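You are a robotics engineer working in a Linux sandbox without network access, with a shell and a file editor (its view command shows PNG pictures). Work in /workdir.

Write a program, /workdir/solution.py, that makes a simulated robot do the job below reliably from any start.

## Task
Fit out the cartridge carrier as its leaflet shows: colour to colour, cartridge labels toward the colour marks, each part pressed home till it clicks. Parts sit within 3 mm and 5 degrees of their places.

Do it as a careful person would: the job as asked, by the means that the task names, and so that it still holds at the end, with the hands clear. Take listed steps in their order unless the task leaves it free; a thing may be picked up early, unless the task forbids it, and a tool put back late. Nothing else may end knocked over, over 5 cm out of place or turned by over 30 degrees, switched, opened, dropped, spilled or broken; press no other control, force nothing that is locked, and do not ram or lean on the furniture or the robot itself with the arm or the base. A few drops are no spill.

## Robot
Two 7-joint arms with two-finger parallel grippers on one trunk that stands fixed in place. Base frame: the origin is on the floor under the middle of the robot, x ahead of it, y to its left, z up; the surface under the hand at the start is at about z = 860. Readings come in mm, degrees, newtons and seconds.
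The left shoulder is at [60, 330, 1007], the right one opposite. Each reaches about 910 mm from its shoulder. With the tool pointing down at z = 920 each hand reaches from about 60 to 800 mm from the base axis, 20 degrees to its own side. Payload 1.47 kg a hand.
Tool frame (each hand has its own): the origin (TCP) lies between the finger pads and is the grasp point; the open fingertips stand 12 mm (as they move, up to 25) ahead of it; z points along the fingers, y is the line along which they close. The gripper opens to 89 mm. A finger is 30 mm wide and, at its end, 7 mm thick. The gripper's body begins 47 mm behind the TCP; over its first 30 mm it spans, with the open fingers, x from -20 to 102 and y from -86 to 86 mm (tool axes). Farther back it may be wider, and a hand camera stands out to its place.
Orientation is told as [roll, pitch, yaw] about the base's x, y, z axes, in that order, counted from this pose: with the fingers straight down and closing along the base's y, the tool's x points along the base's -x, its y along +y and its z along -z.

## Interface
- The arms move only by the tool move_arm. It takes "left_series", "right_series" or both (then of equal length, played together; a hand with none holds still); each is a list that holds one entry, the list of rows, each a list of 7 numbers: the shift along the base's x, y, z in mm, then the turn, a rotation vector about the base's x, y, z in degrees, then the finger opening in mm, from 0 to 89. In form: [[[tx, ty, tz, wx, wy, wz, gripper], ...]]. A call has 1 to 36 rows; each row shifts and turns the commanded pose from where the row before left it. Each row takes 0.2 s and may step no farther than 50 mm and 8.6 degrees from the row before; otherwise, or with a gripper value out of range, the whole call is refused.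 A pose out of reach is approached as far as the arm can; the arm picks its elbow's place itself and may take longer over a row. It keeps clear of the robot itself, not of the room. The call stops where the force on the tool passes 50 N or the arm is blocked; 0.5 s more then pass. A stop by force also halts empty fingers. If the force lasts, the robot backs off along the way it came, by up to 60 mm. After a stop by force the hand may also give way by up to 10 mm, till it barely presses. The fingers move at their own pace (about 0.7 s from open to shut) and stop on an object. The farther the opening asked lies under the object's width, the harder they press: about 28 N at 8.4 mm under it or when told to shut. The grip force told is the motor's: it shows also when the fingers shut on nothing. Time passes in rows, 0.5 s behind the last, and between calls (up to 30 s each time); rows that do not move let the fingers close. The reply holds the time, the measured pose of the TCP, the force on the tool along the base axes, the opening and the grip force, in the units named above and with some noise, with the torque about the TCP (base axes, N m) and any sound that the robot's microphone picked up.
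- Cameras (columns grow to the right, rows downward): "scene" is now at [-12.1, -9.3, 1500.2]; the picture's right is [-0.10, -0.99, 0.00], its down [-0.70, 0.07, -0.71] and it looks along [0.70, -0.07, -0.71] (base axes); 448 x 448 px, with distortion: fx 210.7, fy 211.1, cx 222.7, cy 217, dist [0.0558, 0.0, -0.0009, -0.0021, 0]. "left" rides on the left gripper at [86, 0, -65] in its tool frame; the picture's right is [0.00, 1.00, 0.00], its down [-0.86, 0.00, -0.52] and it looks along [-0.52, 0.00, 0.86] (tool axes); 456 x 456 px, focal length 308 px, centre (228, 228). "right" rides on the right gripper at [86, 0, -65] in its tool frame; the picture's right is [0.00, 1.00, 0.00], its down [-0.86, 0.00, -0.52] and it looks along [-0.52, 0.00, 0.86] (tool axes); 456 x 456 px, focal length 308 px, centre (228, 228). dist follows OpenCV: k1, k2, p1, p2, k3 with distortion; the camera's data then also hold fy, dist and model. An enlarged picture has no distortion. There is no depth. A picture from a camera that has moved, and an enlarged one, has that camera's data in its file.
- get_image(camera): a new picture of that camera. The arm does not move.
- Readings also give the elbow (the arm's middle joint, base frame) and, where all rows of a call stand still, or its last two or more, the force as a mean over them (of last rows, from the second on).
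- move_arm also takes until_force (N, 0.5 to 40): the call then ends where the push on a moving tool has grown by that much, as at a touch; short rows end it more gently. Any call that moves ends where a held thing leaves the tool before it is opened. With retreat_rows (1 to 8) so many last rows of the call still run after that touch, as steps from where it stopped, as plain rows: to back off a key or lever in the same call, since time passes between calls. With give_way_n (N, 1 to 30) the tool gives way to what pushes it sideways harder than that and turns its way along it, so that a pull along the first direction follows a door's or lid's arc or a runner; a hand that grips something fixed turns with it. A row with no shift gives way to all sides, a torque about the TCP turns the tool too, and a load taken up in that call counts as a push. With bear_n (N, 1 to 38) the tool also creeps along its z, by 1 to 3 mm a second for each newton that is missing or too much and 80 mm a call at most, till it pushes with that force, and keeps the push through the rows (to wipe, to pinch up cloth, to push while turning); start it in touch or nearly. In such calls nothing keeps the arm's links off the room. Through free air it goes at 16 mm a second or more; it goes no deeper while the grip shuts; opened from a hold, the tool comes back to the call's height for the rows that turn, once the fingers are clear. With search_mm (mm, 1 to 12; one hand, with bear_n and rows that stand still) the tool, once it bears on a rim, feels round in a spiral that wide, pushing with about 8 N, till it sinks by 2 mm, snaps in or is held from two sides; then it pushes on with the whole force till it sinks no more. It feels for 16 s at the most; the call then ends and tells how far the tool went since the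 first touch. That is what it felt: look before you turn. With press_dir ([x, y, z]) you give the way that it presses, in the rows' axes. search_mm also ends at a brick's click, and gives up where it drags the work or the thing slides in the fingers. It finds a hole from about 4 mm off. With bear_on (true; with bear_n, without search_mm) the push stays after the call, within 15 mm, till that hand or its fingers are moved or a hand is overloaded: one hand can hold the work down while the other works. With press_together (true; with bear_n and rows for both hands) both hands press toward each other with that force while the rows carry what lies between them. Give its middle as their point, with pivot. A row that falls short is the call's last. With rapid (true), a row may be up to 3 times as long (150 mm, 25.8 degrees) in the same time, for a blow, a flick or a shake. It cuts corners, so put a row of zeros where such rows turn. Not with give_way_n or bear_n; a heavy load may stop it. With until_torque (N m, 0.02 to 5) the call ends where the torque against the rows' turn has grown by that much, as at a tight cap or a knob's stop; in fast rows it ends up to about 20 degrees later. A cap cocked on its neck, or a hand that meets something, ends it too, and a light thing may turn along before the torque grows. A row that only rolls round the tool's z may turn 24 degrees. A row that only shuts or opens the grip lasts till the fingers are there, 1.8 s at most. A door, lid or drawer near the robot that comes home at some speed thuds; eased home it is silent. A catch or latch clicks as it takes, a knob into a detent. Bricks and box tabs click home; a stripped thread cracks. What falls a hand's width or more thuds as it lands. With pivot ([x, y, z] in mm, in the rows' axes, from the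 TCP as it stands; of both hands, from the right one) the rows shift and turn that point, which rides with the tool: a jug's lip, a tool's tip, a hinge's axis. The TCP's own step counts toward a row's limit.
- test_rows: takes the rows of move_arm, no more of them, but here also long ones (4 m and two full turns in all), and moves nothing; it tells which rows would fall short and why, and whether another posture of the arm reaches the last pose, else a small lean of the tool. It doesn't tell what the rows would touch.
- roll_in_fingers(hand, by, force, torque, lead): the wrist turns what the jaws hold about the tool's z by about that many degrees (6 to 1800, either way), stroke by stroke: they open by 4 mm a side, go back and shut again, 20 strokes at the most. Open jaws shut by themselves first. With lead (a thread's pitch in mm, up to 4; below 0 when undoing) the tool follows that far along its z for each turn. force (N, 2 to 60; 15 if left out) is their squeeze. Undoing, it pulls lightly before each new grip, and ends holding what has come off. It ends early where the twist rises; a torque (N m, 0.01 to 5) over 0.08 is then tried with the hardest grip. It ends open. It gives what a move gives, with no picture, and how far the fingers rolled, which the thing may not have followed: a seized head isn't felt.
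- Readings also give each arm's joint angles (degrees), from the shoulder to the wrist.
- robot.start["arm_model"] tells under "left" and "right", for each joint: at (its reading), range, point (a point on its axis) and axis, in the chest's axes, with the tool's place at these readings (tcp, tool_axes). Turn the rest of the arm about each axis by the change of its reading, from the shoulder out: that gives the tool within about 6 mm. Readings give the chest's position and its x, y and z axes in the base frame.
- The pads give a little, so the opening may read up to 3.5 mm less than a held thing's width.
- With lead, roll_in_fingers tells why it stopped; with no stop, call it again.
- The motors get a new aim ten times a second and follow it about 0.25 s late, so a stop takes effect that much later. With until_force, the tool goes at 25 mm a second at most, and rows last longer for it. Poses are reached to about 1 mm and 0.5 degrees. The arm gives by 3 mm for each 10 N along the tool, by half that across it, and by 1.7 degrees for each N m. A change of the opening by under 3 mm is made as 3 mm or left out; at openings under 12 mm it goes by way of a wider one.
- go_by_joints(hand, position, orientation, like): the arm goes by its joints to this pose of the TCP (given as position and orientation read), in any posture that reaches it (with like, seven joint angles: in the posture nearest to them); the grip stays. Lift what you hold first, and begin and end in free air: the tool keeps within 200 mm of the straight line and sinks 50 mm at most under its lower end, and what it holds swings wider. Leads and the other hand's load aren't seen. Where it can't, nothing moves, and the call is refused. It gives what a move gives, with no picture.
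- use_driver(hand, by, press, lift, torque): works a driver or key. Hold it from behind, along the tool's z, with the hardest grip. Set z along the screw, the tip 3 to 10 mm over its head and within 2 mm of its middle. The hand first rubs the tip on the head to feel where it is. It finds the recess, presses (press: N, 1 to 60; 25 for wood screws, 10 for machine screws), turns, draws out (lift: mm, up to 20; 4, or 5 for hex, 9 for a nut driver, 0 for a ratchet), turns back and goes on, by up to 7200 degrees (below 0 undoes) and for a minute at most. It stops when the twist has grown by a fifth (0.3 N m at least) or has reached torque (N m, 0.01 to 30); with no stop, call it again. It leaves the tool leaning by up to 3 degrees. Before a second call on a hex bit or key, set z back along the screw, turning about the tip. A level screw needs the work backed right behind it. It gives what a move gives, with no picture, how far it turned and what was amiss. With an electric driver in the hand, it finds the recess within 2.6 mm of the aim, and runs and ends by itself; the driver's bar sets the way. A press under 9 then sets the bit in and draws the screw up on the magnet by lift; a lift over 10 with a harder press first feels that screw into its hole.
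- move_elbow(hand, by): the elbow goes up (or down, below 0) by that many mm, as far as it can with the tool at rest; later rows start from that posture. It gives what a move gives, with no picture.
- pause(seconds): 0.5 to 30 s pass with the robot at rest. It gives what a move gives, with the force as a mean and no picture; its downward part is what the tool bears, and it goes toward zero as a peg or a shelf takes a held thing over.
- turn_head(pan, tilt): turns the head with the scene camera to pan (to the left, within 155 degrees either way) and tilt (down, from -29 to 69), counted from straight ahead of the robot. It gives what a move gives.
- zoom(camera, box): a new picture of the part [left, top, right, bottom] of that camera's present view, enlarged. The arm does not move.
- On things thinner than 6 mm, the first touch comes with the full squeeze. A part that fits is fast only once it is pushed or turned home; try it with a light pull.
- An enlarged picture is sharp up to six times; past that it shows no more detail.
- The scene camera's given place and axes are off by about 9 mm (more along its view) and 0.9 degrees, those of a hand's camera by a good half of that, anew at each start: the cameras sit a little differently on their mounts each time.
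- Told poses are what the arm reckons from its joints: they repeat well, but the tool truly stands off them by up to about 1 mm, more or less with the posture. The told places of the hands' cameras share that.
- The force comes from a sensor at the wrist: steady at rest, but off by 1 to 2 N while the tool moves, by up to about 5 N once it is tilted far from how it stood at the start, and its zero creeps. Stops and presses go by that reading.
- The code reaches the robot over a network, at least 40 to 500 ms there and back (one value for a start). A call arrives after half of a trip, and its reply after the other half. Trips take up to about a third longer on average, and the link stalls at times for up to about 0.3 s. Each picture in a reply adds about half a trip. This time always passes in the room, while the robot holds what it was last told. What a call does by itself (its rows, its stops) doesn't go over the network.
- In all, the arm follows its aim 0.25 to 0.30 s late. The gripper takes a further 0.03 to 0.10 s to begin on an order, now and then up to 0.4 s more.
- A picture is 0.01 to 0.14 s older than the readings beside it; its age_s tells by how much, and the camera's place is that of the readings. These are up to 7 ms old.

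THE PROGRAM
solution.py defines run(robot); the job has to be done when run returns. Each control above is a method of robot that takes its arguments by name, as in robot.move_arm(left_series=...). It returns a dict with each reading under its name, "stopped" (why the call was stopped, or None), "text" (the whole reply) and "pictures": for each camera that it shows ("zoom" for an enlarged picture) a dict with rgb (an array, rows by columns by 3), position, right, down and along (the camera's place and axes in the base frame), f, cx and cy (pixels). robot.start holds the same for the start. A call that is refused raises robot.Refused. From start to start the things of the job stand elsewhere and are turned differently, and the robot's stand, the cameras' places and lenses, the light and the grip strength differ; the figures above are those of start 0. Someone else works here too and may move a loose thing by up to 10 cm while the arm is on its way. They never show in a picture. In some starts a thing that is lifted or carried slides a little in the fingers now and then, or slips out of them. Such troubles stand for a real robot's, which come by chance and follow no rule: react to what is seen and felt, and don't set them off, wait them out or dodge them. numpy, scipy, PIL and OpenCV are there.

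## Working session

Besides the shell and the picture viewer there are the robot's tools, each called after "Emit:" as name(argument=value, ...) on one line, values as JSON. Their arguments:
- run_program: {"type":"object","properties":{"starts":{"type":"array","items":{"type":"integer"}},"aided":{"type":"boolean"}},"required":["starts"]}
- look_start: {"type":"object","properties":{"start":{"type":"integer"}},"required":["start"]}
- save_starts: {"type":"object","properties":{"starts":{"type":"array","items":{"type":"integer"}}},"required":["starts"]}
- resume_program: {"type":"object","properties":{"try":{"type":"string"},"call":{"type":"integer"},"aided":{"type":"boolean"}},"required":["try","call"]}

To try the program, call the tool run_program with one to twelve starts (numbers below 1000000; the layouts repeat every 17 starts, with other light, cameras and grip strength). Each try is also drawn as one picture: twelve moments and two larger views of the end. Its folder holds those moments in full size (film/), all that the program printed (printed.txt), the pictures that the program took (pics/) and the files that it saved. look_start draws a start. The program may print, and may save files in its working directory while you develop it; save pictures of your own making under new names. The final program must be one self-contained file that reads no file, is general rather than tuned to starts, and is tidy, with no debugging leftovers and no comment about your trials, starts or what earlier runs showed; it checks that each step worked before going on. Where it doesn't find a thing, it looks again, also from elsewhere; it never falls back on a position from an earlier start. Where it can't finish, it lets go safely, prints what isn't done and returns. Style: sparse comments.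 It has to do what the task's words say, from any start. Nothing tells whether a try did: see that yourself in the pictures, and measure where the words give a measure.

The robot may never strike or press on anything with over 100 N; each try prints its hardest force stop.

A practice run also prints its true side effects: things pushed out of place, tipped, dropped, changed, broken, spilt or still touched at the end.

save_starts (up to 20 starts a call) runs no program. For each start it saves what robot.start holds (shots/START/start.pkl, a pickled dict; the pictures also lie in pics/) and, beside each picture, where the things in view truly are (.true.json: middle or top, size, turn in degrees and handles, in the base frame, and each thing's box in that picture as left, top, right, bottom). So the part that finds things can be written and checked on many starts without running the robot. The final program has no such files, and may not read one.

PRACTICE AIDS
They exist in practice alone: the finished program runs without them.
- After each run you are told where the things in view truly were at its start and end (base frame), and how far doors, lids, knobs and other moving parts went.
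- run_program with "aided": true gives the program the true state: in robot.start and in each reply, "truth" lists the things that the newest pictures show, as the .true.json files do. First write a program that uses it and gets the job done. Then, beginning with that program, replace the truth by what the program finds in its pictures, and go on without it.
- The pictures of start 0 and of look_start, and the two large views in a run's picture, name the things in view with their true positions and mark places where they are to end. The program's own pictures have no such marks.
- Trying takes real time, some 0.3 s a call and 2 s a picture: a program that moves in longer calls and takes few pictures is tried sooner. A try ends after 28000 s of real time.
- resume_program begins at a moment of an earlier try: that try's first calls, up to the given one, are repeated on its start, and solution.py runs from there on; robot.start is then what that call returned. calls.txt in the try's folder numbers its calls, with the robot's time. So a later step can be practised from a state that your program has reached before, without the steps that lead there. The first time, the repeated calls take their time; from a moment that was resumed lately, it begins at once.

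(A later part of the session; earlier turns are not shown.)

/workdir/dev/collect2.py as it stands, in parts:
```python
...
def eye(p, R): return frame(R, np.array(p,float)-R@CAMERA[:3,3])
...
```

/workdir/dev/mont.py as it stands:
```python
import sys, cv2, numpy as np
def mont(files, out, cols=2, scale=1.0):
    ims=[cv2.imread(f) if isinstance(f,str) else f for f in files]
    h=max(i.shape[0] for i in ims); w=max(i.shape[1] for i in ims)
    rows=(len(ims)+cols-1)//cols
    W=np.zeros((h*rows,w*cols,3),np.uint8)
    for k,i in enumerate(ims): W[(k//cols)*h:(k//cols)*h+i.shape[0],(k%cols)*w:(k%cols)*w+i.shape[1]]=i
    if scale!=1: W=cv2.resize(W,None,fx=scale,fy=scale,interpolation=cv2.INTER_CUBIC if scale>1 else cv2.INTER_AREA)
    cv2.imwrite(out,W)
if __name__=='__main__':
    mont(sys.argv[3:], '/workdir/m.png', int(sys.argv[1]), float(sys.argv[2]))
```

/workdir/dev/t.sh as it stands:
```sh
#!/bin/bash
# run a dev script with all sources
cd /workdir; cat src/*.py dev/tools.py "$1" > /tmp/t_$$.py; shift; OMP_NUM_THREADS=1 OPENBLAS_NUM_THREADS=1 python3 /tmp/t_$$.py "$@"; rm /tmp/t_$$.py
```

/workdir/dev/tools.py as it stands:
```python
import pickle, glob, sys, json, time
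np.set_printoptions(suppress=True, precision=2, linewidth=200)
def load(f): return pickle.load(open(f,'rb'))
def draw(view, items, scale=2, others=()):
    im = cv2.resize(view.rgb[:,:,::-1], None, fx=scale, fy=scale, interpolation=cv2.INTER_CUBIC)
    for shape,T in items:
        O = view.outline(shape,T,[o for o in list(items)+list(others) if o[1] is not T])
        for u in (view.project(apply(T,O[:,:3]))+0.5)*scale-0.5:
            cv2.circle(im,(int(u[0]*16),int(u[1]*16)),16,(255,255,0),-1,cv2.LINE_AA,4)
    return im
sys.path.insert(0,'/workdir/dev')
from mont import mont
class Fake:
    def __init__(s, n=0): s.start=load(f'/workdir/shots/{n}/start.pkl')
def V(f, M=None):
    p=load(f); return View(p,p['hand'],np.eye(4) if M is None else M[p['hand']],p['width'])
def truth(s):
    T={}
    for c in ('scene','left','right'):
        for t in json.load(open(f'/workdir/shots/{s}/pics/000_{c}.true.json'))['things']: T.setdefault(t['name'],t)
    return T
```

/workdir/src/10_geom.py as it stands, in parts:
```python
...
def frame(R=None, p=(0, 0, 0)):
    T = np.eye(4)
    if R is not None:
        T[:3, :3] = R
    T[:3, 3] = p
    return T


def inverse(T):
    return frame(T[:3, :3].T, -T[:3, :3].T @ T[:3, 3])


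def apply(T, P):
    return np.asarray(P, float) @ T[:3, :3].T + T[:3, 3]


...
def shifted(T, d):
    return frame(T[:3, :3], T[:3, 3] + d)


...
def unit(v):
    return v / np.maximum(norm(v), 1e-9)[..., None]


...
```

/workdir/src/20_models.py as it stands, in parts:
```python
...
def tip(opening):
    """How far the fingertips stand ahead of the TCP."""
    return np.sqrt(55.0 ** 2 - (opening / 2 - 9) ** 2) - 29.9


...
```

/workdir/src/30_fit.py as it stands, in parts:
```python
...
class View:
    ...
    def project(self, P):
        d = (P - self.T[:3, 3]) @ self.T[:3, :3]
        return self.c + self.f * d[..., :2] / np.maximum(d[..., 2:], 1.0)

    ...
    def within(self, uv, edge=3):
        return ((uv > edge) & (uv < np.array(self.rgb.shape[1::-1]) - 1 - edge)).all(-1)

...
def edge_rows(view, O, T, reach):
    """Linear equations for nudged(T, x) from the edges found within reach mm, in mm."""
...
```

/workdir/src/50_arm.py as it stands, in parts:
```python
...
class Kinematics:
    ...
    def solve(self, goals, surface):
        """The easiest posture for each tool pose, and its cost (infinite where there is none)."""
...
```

View /workdir/m.png

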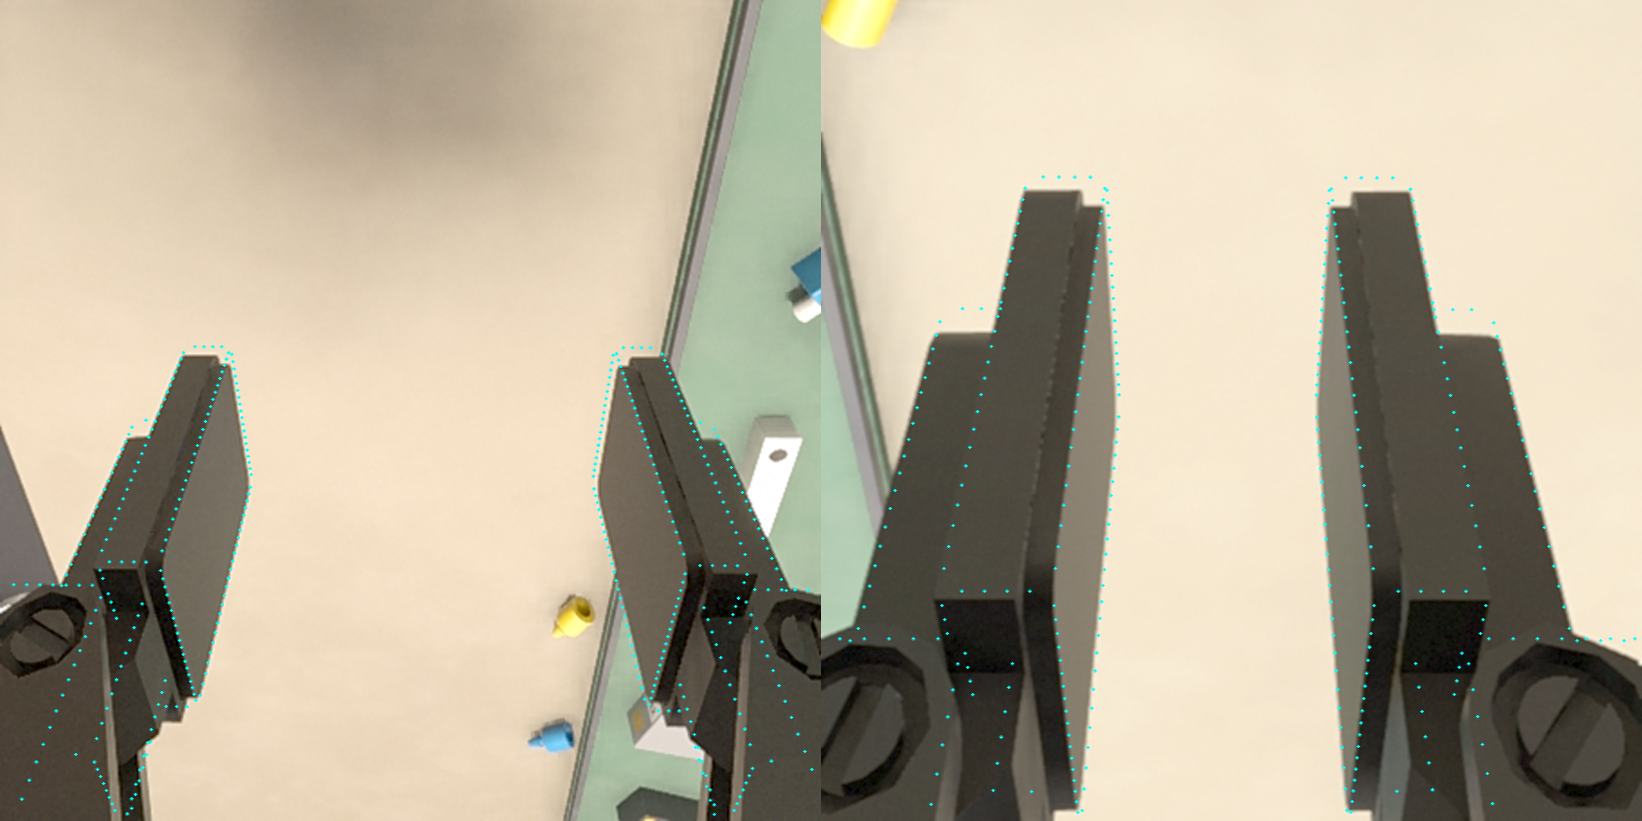

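```bash
cd /workdir; cat > /tmp/a.py <<'E'
LINES=np.array([[16,7,-6,16,7,-15,0,-1,0],[14.6,2.5,-1.4,14.6,6.5,-1.4,-1,0,-1],[10,0,-1,-10,0,-1,0,1,0],[-15,0,-7,-15,0,-33,0,1,0],[6,8.5,-11,6,12,-11,-1,0,-1],[8,13,-19,8,13,-36,0,-1,0]],float)
def lines(g):
    rows=[];ids=[]
    for k,l in enumerate(LINES):
        for s in (1,-1):
            m=np.array([1,s,1])
            for t in np.linspace(0,1,12):
                rows.append(np.r_[(l[:3]+t*(l[3:6]-l[:3])+[0,g/2,tip(g)])*m,unit(l[3:6]-l[:3])*m,l[6:]*m,1,1]); ids.append((k,s))
    return np.array(rows),np.array(ids)
cal=load('dev/cal008.pkl')
VV={(s,h):[V(f'runs/008_start{s}/{h}f{g}.pkl',cal[s][0]) for g in (89,60,40,20)] for s in (4,13) for h in 'lr'}
Dl={k:np.zeros(3) for k in VV}
for it,reach in enumerate((1.5,1,.7,.5,.5)):
    n=18+12; H=np.zeros((n,n)); b=np.zeros(n); res=[]
    for j,(key,vs) in enumerate(VV.items()):
        for v in vs:
            O,ids=lines(v.opening); T=v.tool@frame(None,Dl[key]); J,r,w=edge_rows(v,O,T,reach); w=w*v.within(v.project(apply(T,O[:,:3]))); Jm=J[:,:3]@T[:3,:3]
            A=np.zeros((len(O),n)); A[:,18+3*j:21+3*j]=Jm
            for i,(k,s) in enumerate(ids): A[i,3*k:3*k+3]=Jm[i]*[1,s,1]
            H+=A.T@(A*w[:,None]); b+=A.T@(w*r); res.append(np.sqrt((w*r*r).sum()/w.sum()))
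    pr=np.r_[np.ones(18)*.3,np.ones(12)*20]; x0=np.r_[np.zeros(18),np.ravel(list(Dl.values()))]
    x=np.linalg.solve(H+np.diag(pr),b-pr*x0)
    LINES[:,:3]+=x[:18].reshape(6,3); LINES[:,3:6]+=x[:18].reshape(6,3)
    for j,key in enumerate(VV): Dl[key]+=x[18+3*j:21+3*j]
print(np.round(res,2)); print(LINES[:,:6]); print(Dl)
for key,vs in VV.items():
    o=[]
    for v in vs:
        T=v.tool
        for reach in (1.5,1,.5,.5):
            O,ids=lines(v.opening); J,r,w=edge_rows(v,O,T,reach); J=J[:,:3]; T=shifted(T,np.linalg.solve(J.T@(J*w[:,None])+.01*np.eye(3),J.T@(w*r)))
        o.append((inverse(v.tool)@T)[:3,3])
    print(key,*o,[v.opening for v in vs])
E
dev/t.sh /tmp/a.py
```

```text
[0.12 0.09 0.04 0.03 0.11 0.09 0.11 0.08 0.11 0.05 0.06 0.06 0.06 0.08 0.04 0.04]
[[ 15.86   6.85  -6.    15.86   6.85 -15.  ]
 [ 15.65   2.5   -2.72  15.65   6.5   -2.72]
 [ 10.    -0.    -1.82 -10.    -0.    -1.82]
 [-14.32  -0.03  -7.   -14.32  -0.03 -33.  ]
 [  6.2    8.5  -10.22   6.2   12.   -10.22]
 [  8.02  13.78 -19.     8.02  13.78 -36.  ]]
{(4, 'l'): array([-0.1 ,  0.15, -0.18]), (4, 'r'): array([ 0.12, -0.15,  0.24]), (13, 'l'): array([ 0.02,  0.18, -0.2 ]), (13, 'r'): array([-0.05, -0.1 ,  0.15])}
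(4, 'l') [ 0.01  0.13 -0.69] [ 0.04  0.16 -0.52] [-0.16  0.16 -0.18] [-0.12  0.16 -0.22] [88.7, 59.8, 40.1, 20.1]
(4, 'r') [ 0.1  -0.18  0.85] [ 0.11 -0.15  0.93] [-0.06 -0.14  1.17] [ 0.04 -0.13  1.11] [88.7, 59.8, 40.1, 20.1]
(13, 'l') [ 0.16  0.18 -0.58] [ 0.08  0.22 -0.34] [ 0.25  0.22 -0.55] [ 0.42  0.22 -0.73] [88.8, 60.0, 40.0, 20.0]
(13, 'r') [-0.16 -0.11  0.22] [-0.31 -0.13  0.47] [-0.16 -0.13  0.34] [-0.02 -0.12  0.2 ] [88.8, 60.0, 40.0, 20.0]
```

```bash
cd /workdir && ls -la . src dev && wc -l src/*
```

```text
.:
total 4536
drwxr-xr-x  8 agent agent    4096 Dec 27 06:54 .
drwxr-xr-x 22 root  root     4096 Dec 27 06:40 ..
drwxr-xr-x  2 agent agent    4096 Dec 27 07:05 dev
-rw-r--r--  1 agent agent 1256477 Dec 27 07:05 m.png
-rw-r--r--  1 agent agent 3319955 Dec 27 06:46 m1.png
drwxr-xr-x  2 agent agent    4096 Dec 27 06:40 pics
drwxr-xr-x 17 agent agent    4096 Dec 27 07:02 runs
drwxr-xr-x 19 agent agent    4096 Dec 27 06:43 shots
-rw-r--r--  1 agent agent   22980 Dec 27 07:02 solution.py
drwxr-xr-x  2 agent agent    4096 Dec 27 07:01 src
drwxr-xr-x  3 agent agent    4096 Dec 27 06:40 start0
-rw-r--r--  1 agent agent     634 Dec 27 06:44 truths.py

dev:
total 52
drwxr-xr-x 2 agent agent 4096 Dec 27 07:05 .
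drwxr-xr-x 8 agent agent 4096 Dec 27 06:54 ..
-rw-r--r-- 1 agent agent 2205 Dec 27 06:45 base.py
-rw-r--r-- 1 agent agent  639 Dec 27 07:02 cal.py
-rw-r--r-- 1 agent agent 3140 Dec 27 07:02 cal007.pkl
-rw-r--r-- 1 agent agent 1128 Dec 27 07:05 cal008.pkl
-rw-r--r-- 1 agent agent 2263 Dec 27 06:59 collect.py
-rw-r--r-- 1 agent agent 2053 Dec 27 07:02 collect2.py
-rw-r--r-- 1 agent agent 3187 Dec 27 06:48 kin.py
-rw-r--r-- 1 agent agent 2586 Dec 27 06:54 measure.py
-rw-r--r-- 1 agent agent  628 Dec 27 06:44 mont.py
-rwxr-xr-x 1 agent agent  199 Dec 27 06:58 t.sh
-rw-r--r-- 1 agent agent 1008 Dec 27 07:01 tools.py

src:
total 36
drwxr-xr-x 2 agent agent 4096 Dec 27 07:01 .
drwxr-xr-x 8 agent agent 4096 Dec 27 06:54 ..
-rw-r--r-- 1 agent agent 6760 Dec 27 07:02 10_geom.py
-rw-r--r-- 1 agent agent 1549 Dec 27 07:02 20_models.py
-rw-r--r-- 1 agent agent 6854 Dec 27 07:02 30_fit.py
-rw-r--r-- 1 agent agent 5764 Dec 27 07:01 50_arm.py
  160 src/10_geom.py
   30 src/20_models.py
  145 src/30_fit.py
  117 src/50_arm.py
  452 total
```

```bash
cd /workdir && cat src/10_geom.py src/20_models.py src/30_fit.py
```

```text
import numpy as np
import cv2
from scipy.optimize import least_squares
from scipy.spatial.transform import Rotation

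X, Y, Z = np.eye(3)
DOWN = np.diag([-1.0, 1.0, -1.0])


# ---------------------------------------------------------------- geometry

def frame(R=None, p=(0, 0, 0)):
    T = np.eye(4)
    if R is not None:
        T[:3, :3] = R
    T[:3, 3] = p
    return T


def inverse(T):
    return frame(T[:3, :3].T, -T[:3, :3].T @ T[:3, 3])


def apply(T, P):
    return np.asarray(P, float) @ T[:3, :3].T + T[:3, 3]


def turn(axis, degrees=1.0):
    return Rotation.from_rotvec(np.asarray(axis, float) * degrees, degrees=True).as_matrix()


def turn_between(Ra, Rb):
    return Rotation.from_matrix(Rb[:3, :3] @ Ra[:3, :3].T).as_rotvec(degrees=True)


def shifted(T, d):
    return frame(T[:3, :3], T[:3, 3] + d)


def nudged(T, x):
    """T shifted by x[:3] mm and turned by x[3:] degrees about its own origin, in base axes."""
    return frame(turn(x[3:6]) @ T[:3, :3], T[:3, 3] + x[:3])


def gap(A, B):
    return np.r_[B[:3, 3] - A[:3, 3], turn_between(A, B)]


def norm(v):
    return np.linalg.norm(v, axis=-1)


def unit(v):
    return v / np.maximum(norm(v), 1e-9)[..., None]


def tool_axes(yaw=0.0, pitch=0.0, roll=0.0):
    return Rotation.from_euler('xyz', [roll, pitch, yaw], degrees=True).as_matrix() @ DOWN


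class Shape:
    """Boxes (x0, x1, y0, y1, z0, z1), upright cones (x, y, z0, z1, r0, r1) and painted rectangles."""

    def __init__(self, boxes=(), cones=(), paint=(), bevel=0.0, step=1.5, pale=False):
        b = np.array(boxes, float).reshape(-1, 3, 2)
        self.lo, self.hi = b.min(2), b.max(2)
        self.cones = np.array(cones, float).reshape(-1, 6)
        self.paint, self.bevel, self.step, self.pale = paint, bevel, step, pale
        self._edges = None

    def depth(self, P):
        """Distance from the surface, below zero inside."""
        q = np.maximum(self.lo - P[:, None], P[:, None] - self.hi)
        d = [norm(np.maximum(q, 0)) + np.minimum(q.max(2), 0)]
        for x, y, z0, z1, r0, r1 in self.cones:
            r = np.interp(P[:, 2], [z0, z1], [r0, r1])
            q = np.c_[norm(P[:, :2] - [x, y]) - r, np.maximum(z0 - P[:, 2], P[:, 2] - z1)]
            d.append((norm(np.maximum(q, 0)) + np.minimum(q.max(1), 0))[:, None])
        return np.hstack(d).min(1)

    def hides(self, eye, P, grow=-0.05):
        """Which of the points P this shape hides from the eye."""
        D = P - eye
        D[np.abs(D) < 1e-9] = 1e-9
        a, b = (self.lo - grow - eye) / D[:, None], (self.hi + grow - eye) / D[:, None]
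        enter, leave = np.minimum(a, b).max(2), np.maximum(a, b).min(2)
        hit = ((enter < leave) & (enter < 1) & (leave > 0)).any(1)
        for x, y, z0, z1, r0, r1 in self.cones:
            o = eye[:2] - [x, y]
            qa, qb = (D[:, :2] ** 2).sum(1), D[:, :2] @ o
            disc = qb ** 2 - qa * (o @ o - (min(r0, r1) + grow) ** 2)
            root = np.sqrt(np.maximum(disc, 0))
            a, b = (z0 - grow - eye[2]) / D[:, 2], (z1 + grow - eye[2]) / D[:, 2]
            enter = np.maximum((-qb - root) / qa, np.minimum(a, b))
            leave = np.minimum((-qb + root) / qa, np.maximum(a, b))
            hit |= (disc > 0) & (enter < leave) & (enter < 1) & (leave > 0)
        return hit

    def edges(self):
        """Rows of point, direction, the two faces' normals, bevel and solid number."""
        if self._edges is None:
            rows = []

            def line(a, b, n1, n2, bevel, k):
                n = max(1, int((norm(b - a) - 1) / self.step))
                for s in (np.arange(n) + 1) / (n + 1):
                    rows.append(np.r_[a + s * (b - a), unit(b - a), n1, n2, bevel, k])

            for k, (lo, hi) in enumerate(zip(self.lo, self.hi)):
                for i, j, m in ((0, 1, 2), (1, 2, 0), (2, 0, 1)):
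                    for sj, sm in ((-1, -1), (-1, 1), (1, -1), (1, 1)):
                        a = lo.copy()
                        a[j], a[m] = (lo, hi)[sj > 0][j], (lo, hi)[sm > 0][m]
                        n1, n2 = sj * np.eye(3)[j], sm * np.eye(3)[m]
                        line(a, a + (hi - lo) * np.eye(3)[i], n1, n2, self.bevel, k)
            for k, (x, y, z0, z1, r0, r1) in enumerate(self.cones, len(self.lo)):
                for z, r, cap in ((z0, r0, -Z), (z1, r1, Z)):
                    for t in np.linspace(0, 2 * np.pi, max(12, int(6.3 * r / self.step)), endpoint=False):
                        out = np.array([np.cos(t), np.sin(t), 0])
                        side = unit(out + Z * (r0 - r1) / (z1 - z0))
                        rows.append(np.r_[[x, y, z] + r * out, np.cross(Z, out), side, cap, 0, k])
            E = np.array(rows)
            free = [self.depth(E[:, :3] + 0.2 * E[:, i:i + 3] - 0.1 * E[:, j:j + 3]) > 0
                    for i, j in ((6, 9), (9, 6))]
            rows = list(E[free[0] & free[1]])
            for corners, n in self.paint:
                corners = np.array(corners, float)
                for a, b in zip(corners, np.roll(corners, 1, 0)):
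                    line(a, b, n, n, 0, -1)
            self._edges = np.array(rows)
        return self._edges

    def outline(self, eye):
        """The edge points seen from the eye: point, direction, outward normal, on the silhouette, of a lit top."""
        E = self.edges()
        P, D, n1, n2 = E[:, :3], E[:, 3:6], E[:, 6:9], E[:, 9:12]
        v = unit(eye - P)
        f1, f2 = (n1 * v).sum(1), (n2 * v).sum(1)
        rim = (f1 > 0) != (f2 > 0)
        out = unit(np.cross(D, v))
        out *= np.sign((out * (n1 + n2)).sum(1))[:, None]
        P = P + E[:, 12:13] * (np.where(rim[:, None], out, unit(n1 + n2)) - n1 - n2)
        keep = (np.maximum(f1, f2) > 0.02) & (rim | (np.minimum(f1, f2) > 0.08))
        lit = self.pale & (np.maximum(n1[:, 2], n2[:, 2]) > 0.9)
        out = np.where(rim[:, None], out, (n1 + n2) * [1, 1, 0])
        rows = [np.c_[P, D, out, rim, lit][keep]]
        probe = [(E[:, :3] + 0.05 * (n1 + n2))[keep]]
        for x, y, z0, z1, r0, r1 in self.cones:
            o = eye[:2] - [x, y]
            reach = (r0 + (r1 - r0) * (eye[2] - z0) / (z1 - z0)) / max(norm(o), 1e-6)
            if abs(reach) > 0.97 or z1 - z0 < 2:
                continue
            s = np.linspace(0, 1, int((z1 - z0) / self.step) + 2)[1:-1, None]
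            for side in (-1, 1):
                t = np.arctan2(o[1], o[0]) + side * np.arccos(reach)
                n = np.array([np.cos(t), np.sin(t), 0])
                a, b = [x, y, z0] + r0 * n, [x, y, z1] + r1 * n
                rows.append(np.c_[a + s * (b - a), np.tile(np.r_[unit(b - a), n, 1, 0], (len(s), 1))])
                probe.append(a + s * (b - a) + 0.05 * n)
        return np.vstack(rows)[~self.hides(eye, np.vstack(probe))]


# ---------------------------------------------------------------- the hand, the carrier and the parts

def tip(opening):
    """How far the fingertips stand ahead of the TCP."""
    return np.sqrt(55.0 ** 2 - (opening / 2 - 9) ** 2) - 29.9


def fingers(opening):
    t, y = tip(opening), opening / 2
    parts = [(15, 0, 7, 39, 0), (8, 7, 13.5, 52, 9), (8, 3, 20, 56, 38), (15, 5, 24, 90, 42), (8, 5, 60, 90, 52)]
    return Shape([(-w, w, s * (y + a), s * (y + b), t - z0, t - z1) for s in (-1, 1) for w, a, b, z0, z1 in parts])


def walls(x, y, dx, dy, z0, z1, t=3):
    return [(x - dx - t, x - dx, y - dy - t, y + dy + t, z0, z1), (x + dx, x + dx + t, y - dy - t, y + dy + t, z0, z1),
            (x - dx, x + dx, y - dy - t, y - dy, z0, z1), (x - dx, x + dx, y + dy, y + dy + t, z0, z1)]


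# Carrier axes: from the middle of its underside, x away from the colour marks, y toward the black slot.
SLOTS = {'black': 57, 'grey': 32, 'blue': 11, 'pink': -10, 'yellow': -31}
FLOOR, LEDGE, WALL, POST = 3, 20, 39, 64.5
CARRIER = Shape(
    [(-37, 37, -95, 95, 0, FLOOR)] + walls(-5, 15, 25.5, 55.5, FLOOR, WALL)
    + walls(-5, 15, 14.4, 22.4, FLOOR, 9) + walls(-5, -77, 8.4, 10.4, FLOOR, 12)
    + [(x, x + 6, -40.5, 70.5, FLOOR, LEDGE) for x in (-30.5, 14.5)]
    + [(x, x + 6, y - 1, y + 1, LEDGE, 37.5) for x in (-30.5, 14.5) for y in (-20.5, 0.5, 21.5, 42.5)]
    + [(-23, -11, y - 6, y + 6, FLOOR, POST) for y in (-52, 82)],
    [(-17, y, *c) for y in (-52, 82) for c in ((POST, 73, 3, 3), (73, 74, 3, 2))], bevel=0.4, step=2.5, pale=True)


# ---------------------------------------------------------------- pictures and edge fitting

CAMERA = frame(np.column_stack([Y, [-0.8563, 0, -0.5165], [-0.5165, 0, 0.8563]]), [86, 0, -65])


class View:
    def __init__(self, picture, hand, mount, opening):
        axes = np.column_stack([picture['right'], picture['down'], picture['along']])
        self.told = frame(Rotation.from_matrix(axes).as_matrix(), picture['position'])
        self.T = self.told @ mount
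        self.tool = self.told @ inverse(CAMERA)
        self.hand, self.opening = hand, opening
        self.f, self.c = picture['f'], np.array([picture['cx'], picture['cy']]) - 0.5
        self.rgb = np.asarray(picture['rgb'])
        self.img = cv2.GaussianBlur(self.rgb.astype(np.float32), (0, 0), 0.8)

    def project(self, P):
        d = (P - self.T[:3, 3]) @ self.T[:3, :3]
        return self.c + self.f * d[..., :2] / np.maximum(d[..., 2:], 1.0)

    def on_plane(self, uv, z):
        d = np.concatenate([(uv - self.c) / self.f, np.ones_like(uv[..., :1])], -1) @ self.T[:3, :3].T
        return self.T[:3, 3] + d * (z - self.T[2, 3]) / np.minimum(d[..., 2:], -1e-3)

    def scale(self, p):
        return self.f / max((p - self.T[:3, 3]) @ self.T[:3, 2], 1.0)

    def within(self, uv, edge=3):
        return ((uv > edge) & (uv < np.array(self.rgb.shape[1::-1]) - 1 - edge)).all(-1)

    def clear(self, P, others=()):
        """Which points are in the picture and hidden neither by the fingers nor by the others."""
        ok = self.within(self.project(P))
        for shape, T, grow in [(fingers(self.opening), self.tool, 1.0)] + [(s, T, 0.3) for s, T in others]:
            back = inverse(T)
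            ok[ok] = ~shape.hides(apply(back, self.T[:3, 3]), apply(back, P[ok]), grow)
        return ok

    def outline(self, shape, T, others=()):
        O = shape.outline(apply(inverse(T), self.T[:3, 3]))
        return O[self.clear(apply(T, O[:, :3]), others)]

    def normals(self, O, T):
        """Pixels of the outline points and the picture's normals there, outward at a silhouette."""
        uv = self.project(apply(T, O[:, :3]))
        t = unit(self.project(apply(T, O[:, :3] + 0.1 * O[:, 3:6])) - uv)
        n = np.c_[-t[:, 1], t[:, 0]]
        out = self.project(apply(T, O[:, :3] + 0.1 * O[:, 6:9])) - uv
        return uv, n * np.where((n * out).sum(1) < 0, -1, 1)[:, None]


def sample(img, uv):
    flat = uv.reshape(len(uv), -1, 2).astype(np.float32)
    out = cv2.remap(img, flat, None, cv2.INTER_LINEAR, borderMode=cv2.BORDER_REPLICATE)
    return out.reshape(uv.shape[:-1] + img.shape[2:])


def find_edges(view, uv, n, reach, lit):
    """Offsets along n to the picture's edge near each pixel, and how far each is trusted."""
    s = np.arange(-int(reach) - 3, int(reach) + 4)
    line = uv[:, None] + s[:, None] * n[:, None]
    along = n[:, None, ::-1] * [1, -1]
    v = sum(sample(view.img, line + k * along) for k in (-1.5, 0, 1.5)) / 3
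    g = v[:, 2:] - v[:, :-2]
    g = norm(g) / 2 * ((g.sum(2) < 0) | (lit[:, None] == 0))
    a, b, c = g[:, :-2], g[:, 1:-1], g[:, 2:]
    s = s[2:-2]
    merit = np.sqrt(b) * np.exp(-(s / (reach + 0.5)) ** 2) * ((b >= a) & (b >= c))
    i = np.arange(len(uv)), merit.argmax(1)
    fine = 0.5 * (a[i] - c[i]) / np.minimum(a[i] - 2 * b[i] + c[i], -1e-6)
    return s[i[1]] + np.clip(fine, -0.5, 0.5), np.clip((b[i] - 1.0) / 4, 0, 1) * (merit[i] > 0)


def edge_rows(view, O, T, reach):
    """Linear equations for nudged(T, x) from the edges found within reach mm, in mm."""
    uv, n = view.normals(O, T)
    k = view.scale(T[:3, 3])
    off, w = find_edges(view, uv, n, max(reach * k, 1.5), O[:, 10])
    P = apply(T, O[:, :3])
    J = np.column_stack([((view.project(P + 0.1 * a) - uv) * n).sum(1) for a in np.eye(3)]) * 10 / k
    J = np.c_[J, np.radians(np.cross(P - T[:3, 3], J))]
    r = off / k
    return J, r, w / (1 + (r / max(0.4 * reach, 0.6 / k)) ** 2) ** 2


def fit(shape, T, views, sigma, others=(), reaches=(2, 2, 1.2, 0.8, 0.5, 0.5), prior=None, axes=np.eye(3)):
    """Pose that lays the shape's edges on the pictures', and the share of them that is matched.

    sigma: how far the pose may lie from the prior, along and about the given axes."""
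    prior = T if prior is None else prior
    W = np.kron(np.eye(2), axes[:3, :3].T) / np.array(sigma, float)[:, None]
    matched = 0.0
    for i, reach in enumerate(reaches):
        if i % 2 == 0:
            seen = [(v, O) for v in views for O in [v.outline(shape, T, others)] if len(O) > 8]
        if not seen:
            return T, 0.0
        J, r, w = map(np.concatenate, zip(*[edge_rows(v, O, T, reach) for v, O in seen]))
        matched = w.mean()
        w = w * 40 * len(seen) / len(w) / 0.1 ** 2
        H = J.T @ (J * w[:, None]) + W.T @ W
        T = nudged(T, np.linalg.solve(H, J.T @ (w * r) - W.T @ W @ gap(prior, T)))
    return T, matched


def register(shape, T, view, reach, others=()):
    """Fit of a large shape that may be off by reach mm: first slid, scaled and rolled across the picture."""
    O = view.outline(shape, T, others)
    if len(O) < 40:
        return T, 0.0
    O = O[::len(O) // 200 + 1]
    k, eye = view.scale(T[:3, 3]), view.T[:3, 3]
    pitch = max(1.0, reach * k / 12)
    img = cv2.GaussianBlur(np.log(view.img.mean(2) + 12), (0, 0), 0.5 * pitch)
    s = np.arange(-12, 13) * pitch
    d = np.stack(np.meshgrid(s, s), -1).reshape(-1, 1, 2)
    ray, tries = unit(T[:3, 3] - eye), []
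    for far in np.linspace(-reach, reach, 5):
        for roll in np.linspace(-reach, reach, 3) / 12:
            U = nudged(T, np.r_[far * ray, roll * ray])
            uv, n = view.normals(O, U)
            step = sample(img, uv + d - 0.8 * pitch * n) - sample(img, uv + d + 0.8 * pitch * n)
            score = np.clip(np.where(O[:, 10] > 0, step, np.abs(step)), -0.15, 0.3).mean(1)
            tries.append((score.max(), shifted(U, view.T[:3, :2] @ d[score.argmax(), 0] / k)))
    tries.sort(key=lambda t: -t[0])
    return max((fit(shape, U, [view], [8, 8, 8, 1, 1, 1], others, (2.5, 2.5, 1.5, 1.5, 1, 0.7, 0.6, 0.6))
                for _, U in tries[:3]), key=lambda t: t[1])


def calibrate(sightings, carrier):
    """The hand cameras' true mounts and the carrier's pose, from (view, carrier as fitted in it)."""
    hands = sorted({view.hand for view, _ in sightings})

    def mounts(x):
        return {hand: nudged(np.eye(4), x[6 + 6 * i:12 + 6 * i]) for i, hand in enumerate(hands)}

    def misfit(x):
        T, M = nudged(carrier, x), mounts(x)
        r = [gap(T, v.told @ M[v.hand] @ inverse(v.T) @ seen) / np.repeat([0.5, 0.2], 3) for v, seen in sightings]
        return np.r_[np.ravel(r), T[2, :2] / 0.001, x[6:] / np.tile(np.repeat([3.5, 0.4], 3), len(hands))]

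    x = least_squares(misfit, np.zeros(6 + 6 * len(hands)), loss='soft_l1').x
    return mounts(x), nudged(carrier, x)
```

```bash
cd /workdir && cat src/50_arm.py dev/t.sh dev/tools.py dev/collect.py dev/cal.py
```

```text
# ---------------------------------------------------------------- arms

class Trouble(Exception):
    """A step went wrong in a way that a fresh look and another go may mend."""


class Kinematics:
    REST = np.radians([20, 10, 0, 90, 0, 85, 0])
    WEIGHT = np.array([0.5, 0.5, 0.8, 0.2, 0.8, 0.3, 0.2])

    def __init__(self, model, chest):
        self.at, self.limit = np.radians(model['at']), np.radians(model['range'])
        self.point = apply(chest, model['point'])
        self.axis = unit(np.array(model['axis']) @ chest[:3, :3].T)
        self.tool = chest @ frame(Rotation.from_matrix(np.array(model['tool_axes']).T).as_matrix(), model['tcp'])
        self.cross = np.array([np.cross(np.eye(3), a) for a in self.axis])

    def forward(self, q):
        """Tool poses, joint points and joint axes for rows of joint angles."""
        n = len(q)
        R, t = np.tile(np.eye(3), (n, 1, 1)), np.zeros((n, 3))
        P, A, T = np.zeros((n, 7, 3)), np.zeros((n, 7, 3)), np.tile(np.eye(4), (n, 1, 1))
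        for j, K in enumerate(self.cross):
            d = (q[:, j] - self.at[j])[:, None, None]
            P[:, j], A[:, j] = R @ self.point[j] + t, R @ self.axis[j]
            R = R @ (np.eye(3) + np.sin(d) * K + (1 - np.cos(d)) * (K @ K))
            t = P[:, j] - R @ self.point[j]
        T[:, :3, :3], T[:, :3, 3] = R, t
        return T @ self.tool, P, A

    def descend(self, goals, q, rounds=36):
        middle, half = self.limit.mean(1), np.ptp(self.limit, axis=1) / 2
        for i in range(rounds):
            T, P, A = self.forward(q)
            twist = Rotation.from_matrix(goals[:, :3, :3] @ T[:, :3, :3].transpose(0, 2, 1)).as_rotvec()
            e = np.c_[(goals - T)[:, :3, 3] / 300, twist]
            Jt = np.concatenate([np.cross(A, T[:, None, :3, 3] - P) / 300, A], 2)
            J = Jt.transpose(0, 2, 1)
            ease = -(0.5 * ((q - middle) / half) ** 7 + 0.25 * self.WEIGHT * (q - self.REST)) * (i < rounds - 7)
            dq = Jt @ np.linalg.solve(J @ Jt + 2e-3 * np.eye(6), e[..., None] - J @ ease[..., None])
            dq = dq[..., 0] + ease
            q = np.clip(q + dq / np.maximum(1, 2 * np.abs(dq).max(1))[:, None], *self.limit.T)
        return q, 300 * norm(e), P

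    def solve(self, goals, surface):
        """The easiest posture for each tool pose, and its cost (infinite where there is none)."""
        seeds = self.REST + np.radians([[0, 0, 0, 0, a, 0, b] for a in (-50, 50) for b in (-120, 0, 120)])
        n, m = len(goals), len(seeds)
        q, miss, P = self.descend(np.repeat(goals, m, 0), np.tile(seeds, (n, 1)))
        room = np.degrees(np.minimum(q - self.limit[:, 0], self.limit[:, 1] - q))
        cost = (self.WEIGHT * (q - self.REST) ** 2).sum(1) + (np.maximum(40 - room, 0) ** 2).sum(1) / 150
        bad = (miss > 2) | (room.min(1) < 12) | (q[:, 3] < 0.6) | (np.abs(q[:, 5]) < 0.25)
        bad |= (P[:, 3, 2] < surface + 200) | (P[:, 5, 2] < surface + 80) | (P[:, 5, 0] < 170)
        cost = np.where(bad, np.inf, cost).reshape(n, m)
        best = np.arange(n), cost.argmin(1)
        return q.reshape(n, m, 7)[best], cost[best]


class Arm:
    def __init__(self, robot, hand):
        self.robot, self.hand = robot, hand
        self.side = 1 if hand == 'left' else -1
        chest = frame(np.array(robot.start['chest axes']).T, robot.start['chest position'])
        self.kin = Kinematics(robot.start['arm_model'][hand], chest)
        self.mount = np.eye(4)
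        self.asked = 89.0
        self.read(robot.start)

    def read(self, reply):
        roll, pitch, yaw = reply[self.hand + '_orientation']
        self.T = frame(tool_axes(yaw, pitch, roll), reply[self.hand + '_position'])
        self.q = np.radians(reply[self.hand + '_joint angles'])
        self.width, self.force = reply[self.hand + '_width'], np.array(reply[self.hand + '_ft_force'])
        self.reply = reply
        return reply

    def play(self, steps, **options):
        rows = [[*map(float, s), float(self.asked)] for s in steps]
        for i in range(0, len(rows), 36):
            reply = self.read(self.robot.move_arm(**{self.hand + '_series': [rows[i:i + 36]]}, **options))
            if reply['stopped']:
                break
        return reply

    def follow(self, poses, step=35.0, rest=0, **options):
        steps, last = [], self.T
        for T in poses:
            d = gap(last, T)
            n = int(max(norm(d[:3]) / step, norm(d[3:]) / 8)) + 1
            steps += [d / n] * n
            last = T
        return self.play(steps + [np.zeros(6)] * rest, **options)

    def grip(self, opening):
        self.asked = float(np.clip(opening, 0, 89))
        return self.play([np.zeros(6)] * 2)

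    def by_joints(self, T, q):
        angles = Rotation.from_matrix(T[:3, :3] @ DOWN).as_euler('xyz', degrees=True)
        return self.read(self.robot.go_by_joints(hand=self.hand, position=T[:3, 3].tolist(),
                                                 orientation=angles.tolist(), like=np.degrees(q).tolist()))

    def picture(self, zoom=1.0, at=None):
        """A picture enlarged so many times, about the point at or else above the fingers."""
        size = int(456 / min(max(zoom, 1), 6))
        centre = np.array([228.0, 0.0])
        if at is not None:
            d = apply(inverse(self.T @ CAMERA @ self.mount), at)
            centre = 228 + 308 * d[:2] / max(d[2], 1)
        left, top = (int(v) for v in np.clip(centre - size / 2, 0, 456 - size))
        if size == 456:
            picture = self.robot.get_image(camera=self.hand)['pictures'][self.hand]
        else:
            picture = self.robot.zoom(camera=self.hand, box=[left, top, left + size, top + size])['pictures']['zoom']
        return View(picture, self.hand, self.mount, self.width)
#!/bin/bash
# run a dev script with all sources
cd /workdir; cat src/*.py dev/tools.py "$1" > /tmp/t_$$.py; shift; OMP_NUM_THREADS=1 OPENBLAS_NUM_THREADS=1 python3 /tmp/t_$$.py "$@"; rm /tmp/t_$$.py
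import pickle, glob, sys, json, time
np.set_printoptions(suppress=True, precision=2, linewidth=200)
def load(f): return pickle.load(open(f,'rb'))
def draw(view, items, scale=2, others=()):
    im = cv2.resize(view.rgb[:,:,::-1], None, fx=scale, fy=scale, interpolation=cv2.INTER_CUBIC)
    for shape,T in items:
        O = view.outline(shape,T,[o for o in list(items)+list(others) if o[1] is not T])
        for u in (view.project(apply(T,O[:,:3]))+0.5)*scale-0.5:
            cv2.circle(im,(int(u[0]*16),int(u[1]*16)),16,(255,255,0),-1,cv2.LINE_AA,4)
    return im
sys.path.insert(0,'/workdir/dev')
from mont import mont
class Fake:
    def __init__(s, n=0): s.start=load(f'/workdir/shots/{n}/start.pkl')
def V(f, M=None):
    p=load(f); return View(p,p['hand'],np.eye(4) if M is None else M[p['hand']],p['width'])
def truth(s):
    T={}
    for c in ('scene','left','right'):
        for t in json.load(open(f'/workdir/shots/{s}/pics/000_{c}.true.json'))['things']: T.setdefault(t['name'],t)
    return T
import pickle
N=[0]
def keep(arm, name, *a, **k):
    v = arm.picture(*a, **k)
    pickle.dump(dict(rgb=v.rgb, position=v.told[:3,3], right=v.told[:3,0], down=v.told[:3,1], along=v.told[:3,2], f=v.f, cx=v.c[0]+.5, cy=v.c[1]+.5, hand=arm.hand, width=arm.width, T=arm.T, truth=arm.reply.get('truth')), open(name+'.pkl','wb'))
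    return v
def goto(arm, T):
    q,c = arm.kin.solve(T[None], 860)
    if not np.isfinite(c[0]): print('no ik', T[:3,3]); return False
    try: arm.by_joints(T,q[0])
    except Exception as e: print(e); return False
    return True
def eye(p, R): return frame(R, np.array(p,float)-R@CAMERA[:3,3])
def aim(p, dist, R): return eye(np.array(p,float)-R@CAMERA[:3,2]*dist, R)

def look(A, p, yaw, dist):
    p=np.array(p,float); out=unit((p-A.kin.point[0])*[1,1,0])
    Ts=[aim(p,dist*k,turn(np.cross(out,Z),lean)@tool_axes(yaw+dy)) for lean in (0,10,20,30) for k in (1,.85) for dy in (0,20,-20)]
    q,c=A.kin.solve(np.array(Ts),860)
    i=np.flatnonzero(c<8)
    if not len(i): print('none',p,yaw); return False
    try: A.by_joints(Ts[i[0]],q[i[0]])
    except Exception as e: print(e); return False
    return True
def run(robot):
    L, R = Arm(robot,'left'), Arm(robot,'right')
    TT = {t['name']:t for t in robot.start['truth']}
    c = np.array(TT['carrier body']['centre'])
    goto(R, frame(tool_axes(-60),[330,-420,1120]))
    for A in (L,R):
        s=A.side; h=A.hand[0]
        look(A, [570,-70+s*220,866], 10*s, 350); keep(A,h+'0',1.15)
        look(A, [570,-70,866], 10*s, 350); keep(A,h+'1',1.15); keep(A,h+'c0',2.2,c)
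        look(A, c, -90*s,260); keep(A,h+'c1',1.7,c)
        look(A, c+[-20,0,-37], 180,320); keep(A,h+'2',1.15); keep(A,h+'c2',2,c)
        look(A, c+[-20,s*230,-37], 180,320); keep(A,h+'3',1.15)
        for n in (('grey cartridge','pink cartridge') if s>0 else ('strip sensor','print head','clamp bar','pink tube connector','grey tube connector')):
            if n not in TT: continue
            p=np.array(TT[n]['centre'])
            for j,yaw in enumerate((-100,100)):
                if look(A,p,yaw,215): keep(A,n.replace(' ','_')+str(j),{'r':6,'d':4.5,'e':3.2}[n[-1]] if 'bar' not in n else 1.6,p)
        A.follow([shifted(A.T,[0,0,60])])
        goto(A, frame(tool_axes(180),[330,420*s,1120]))
out={}
for s in (0,2,4,5,8,13):
    c=np.array(truth(s)['carrier body']['centre'])-[0,0,37]; T0=frame(None,c); S=[]; t=time.time()
    for n in 'lc0 lc1 lc2 rc0 rc1 rc2'.split():
        v=V(f'runs/007_start{s}/{n}.pkl')
        T,m=register(CARRIER,T0,v,14); S.append((v,T)); print('%.2f'%m,end=' ')
    M,Tc=calibrate(S,T0); print(s,gap(T0,Tc),'%.1f'%(time.time()-t))
    print('  ',*[gap(np.eye(4),M[h]) for h in M])
    print('  res',np.abs([gap(Tc,v.told@M[v.hand]@inverse(v.T)@T) for v,T in S]).max(0), np.mean([gap(Tc,v.told@M[v.hand]@inverse(v.T)@T) for v,T in S],0))
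    out[s]=(M,Tc)
pickle.dump(out,open('dev/cal007.pkl','wb'))
```

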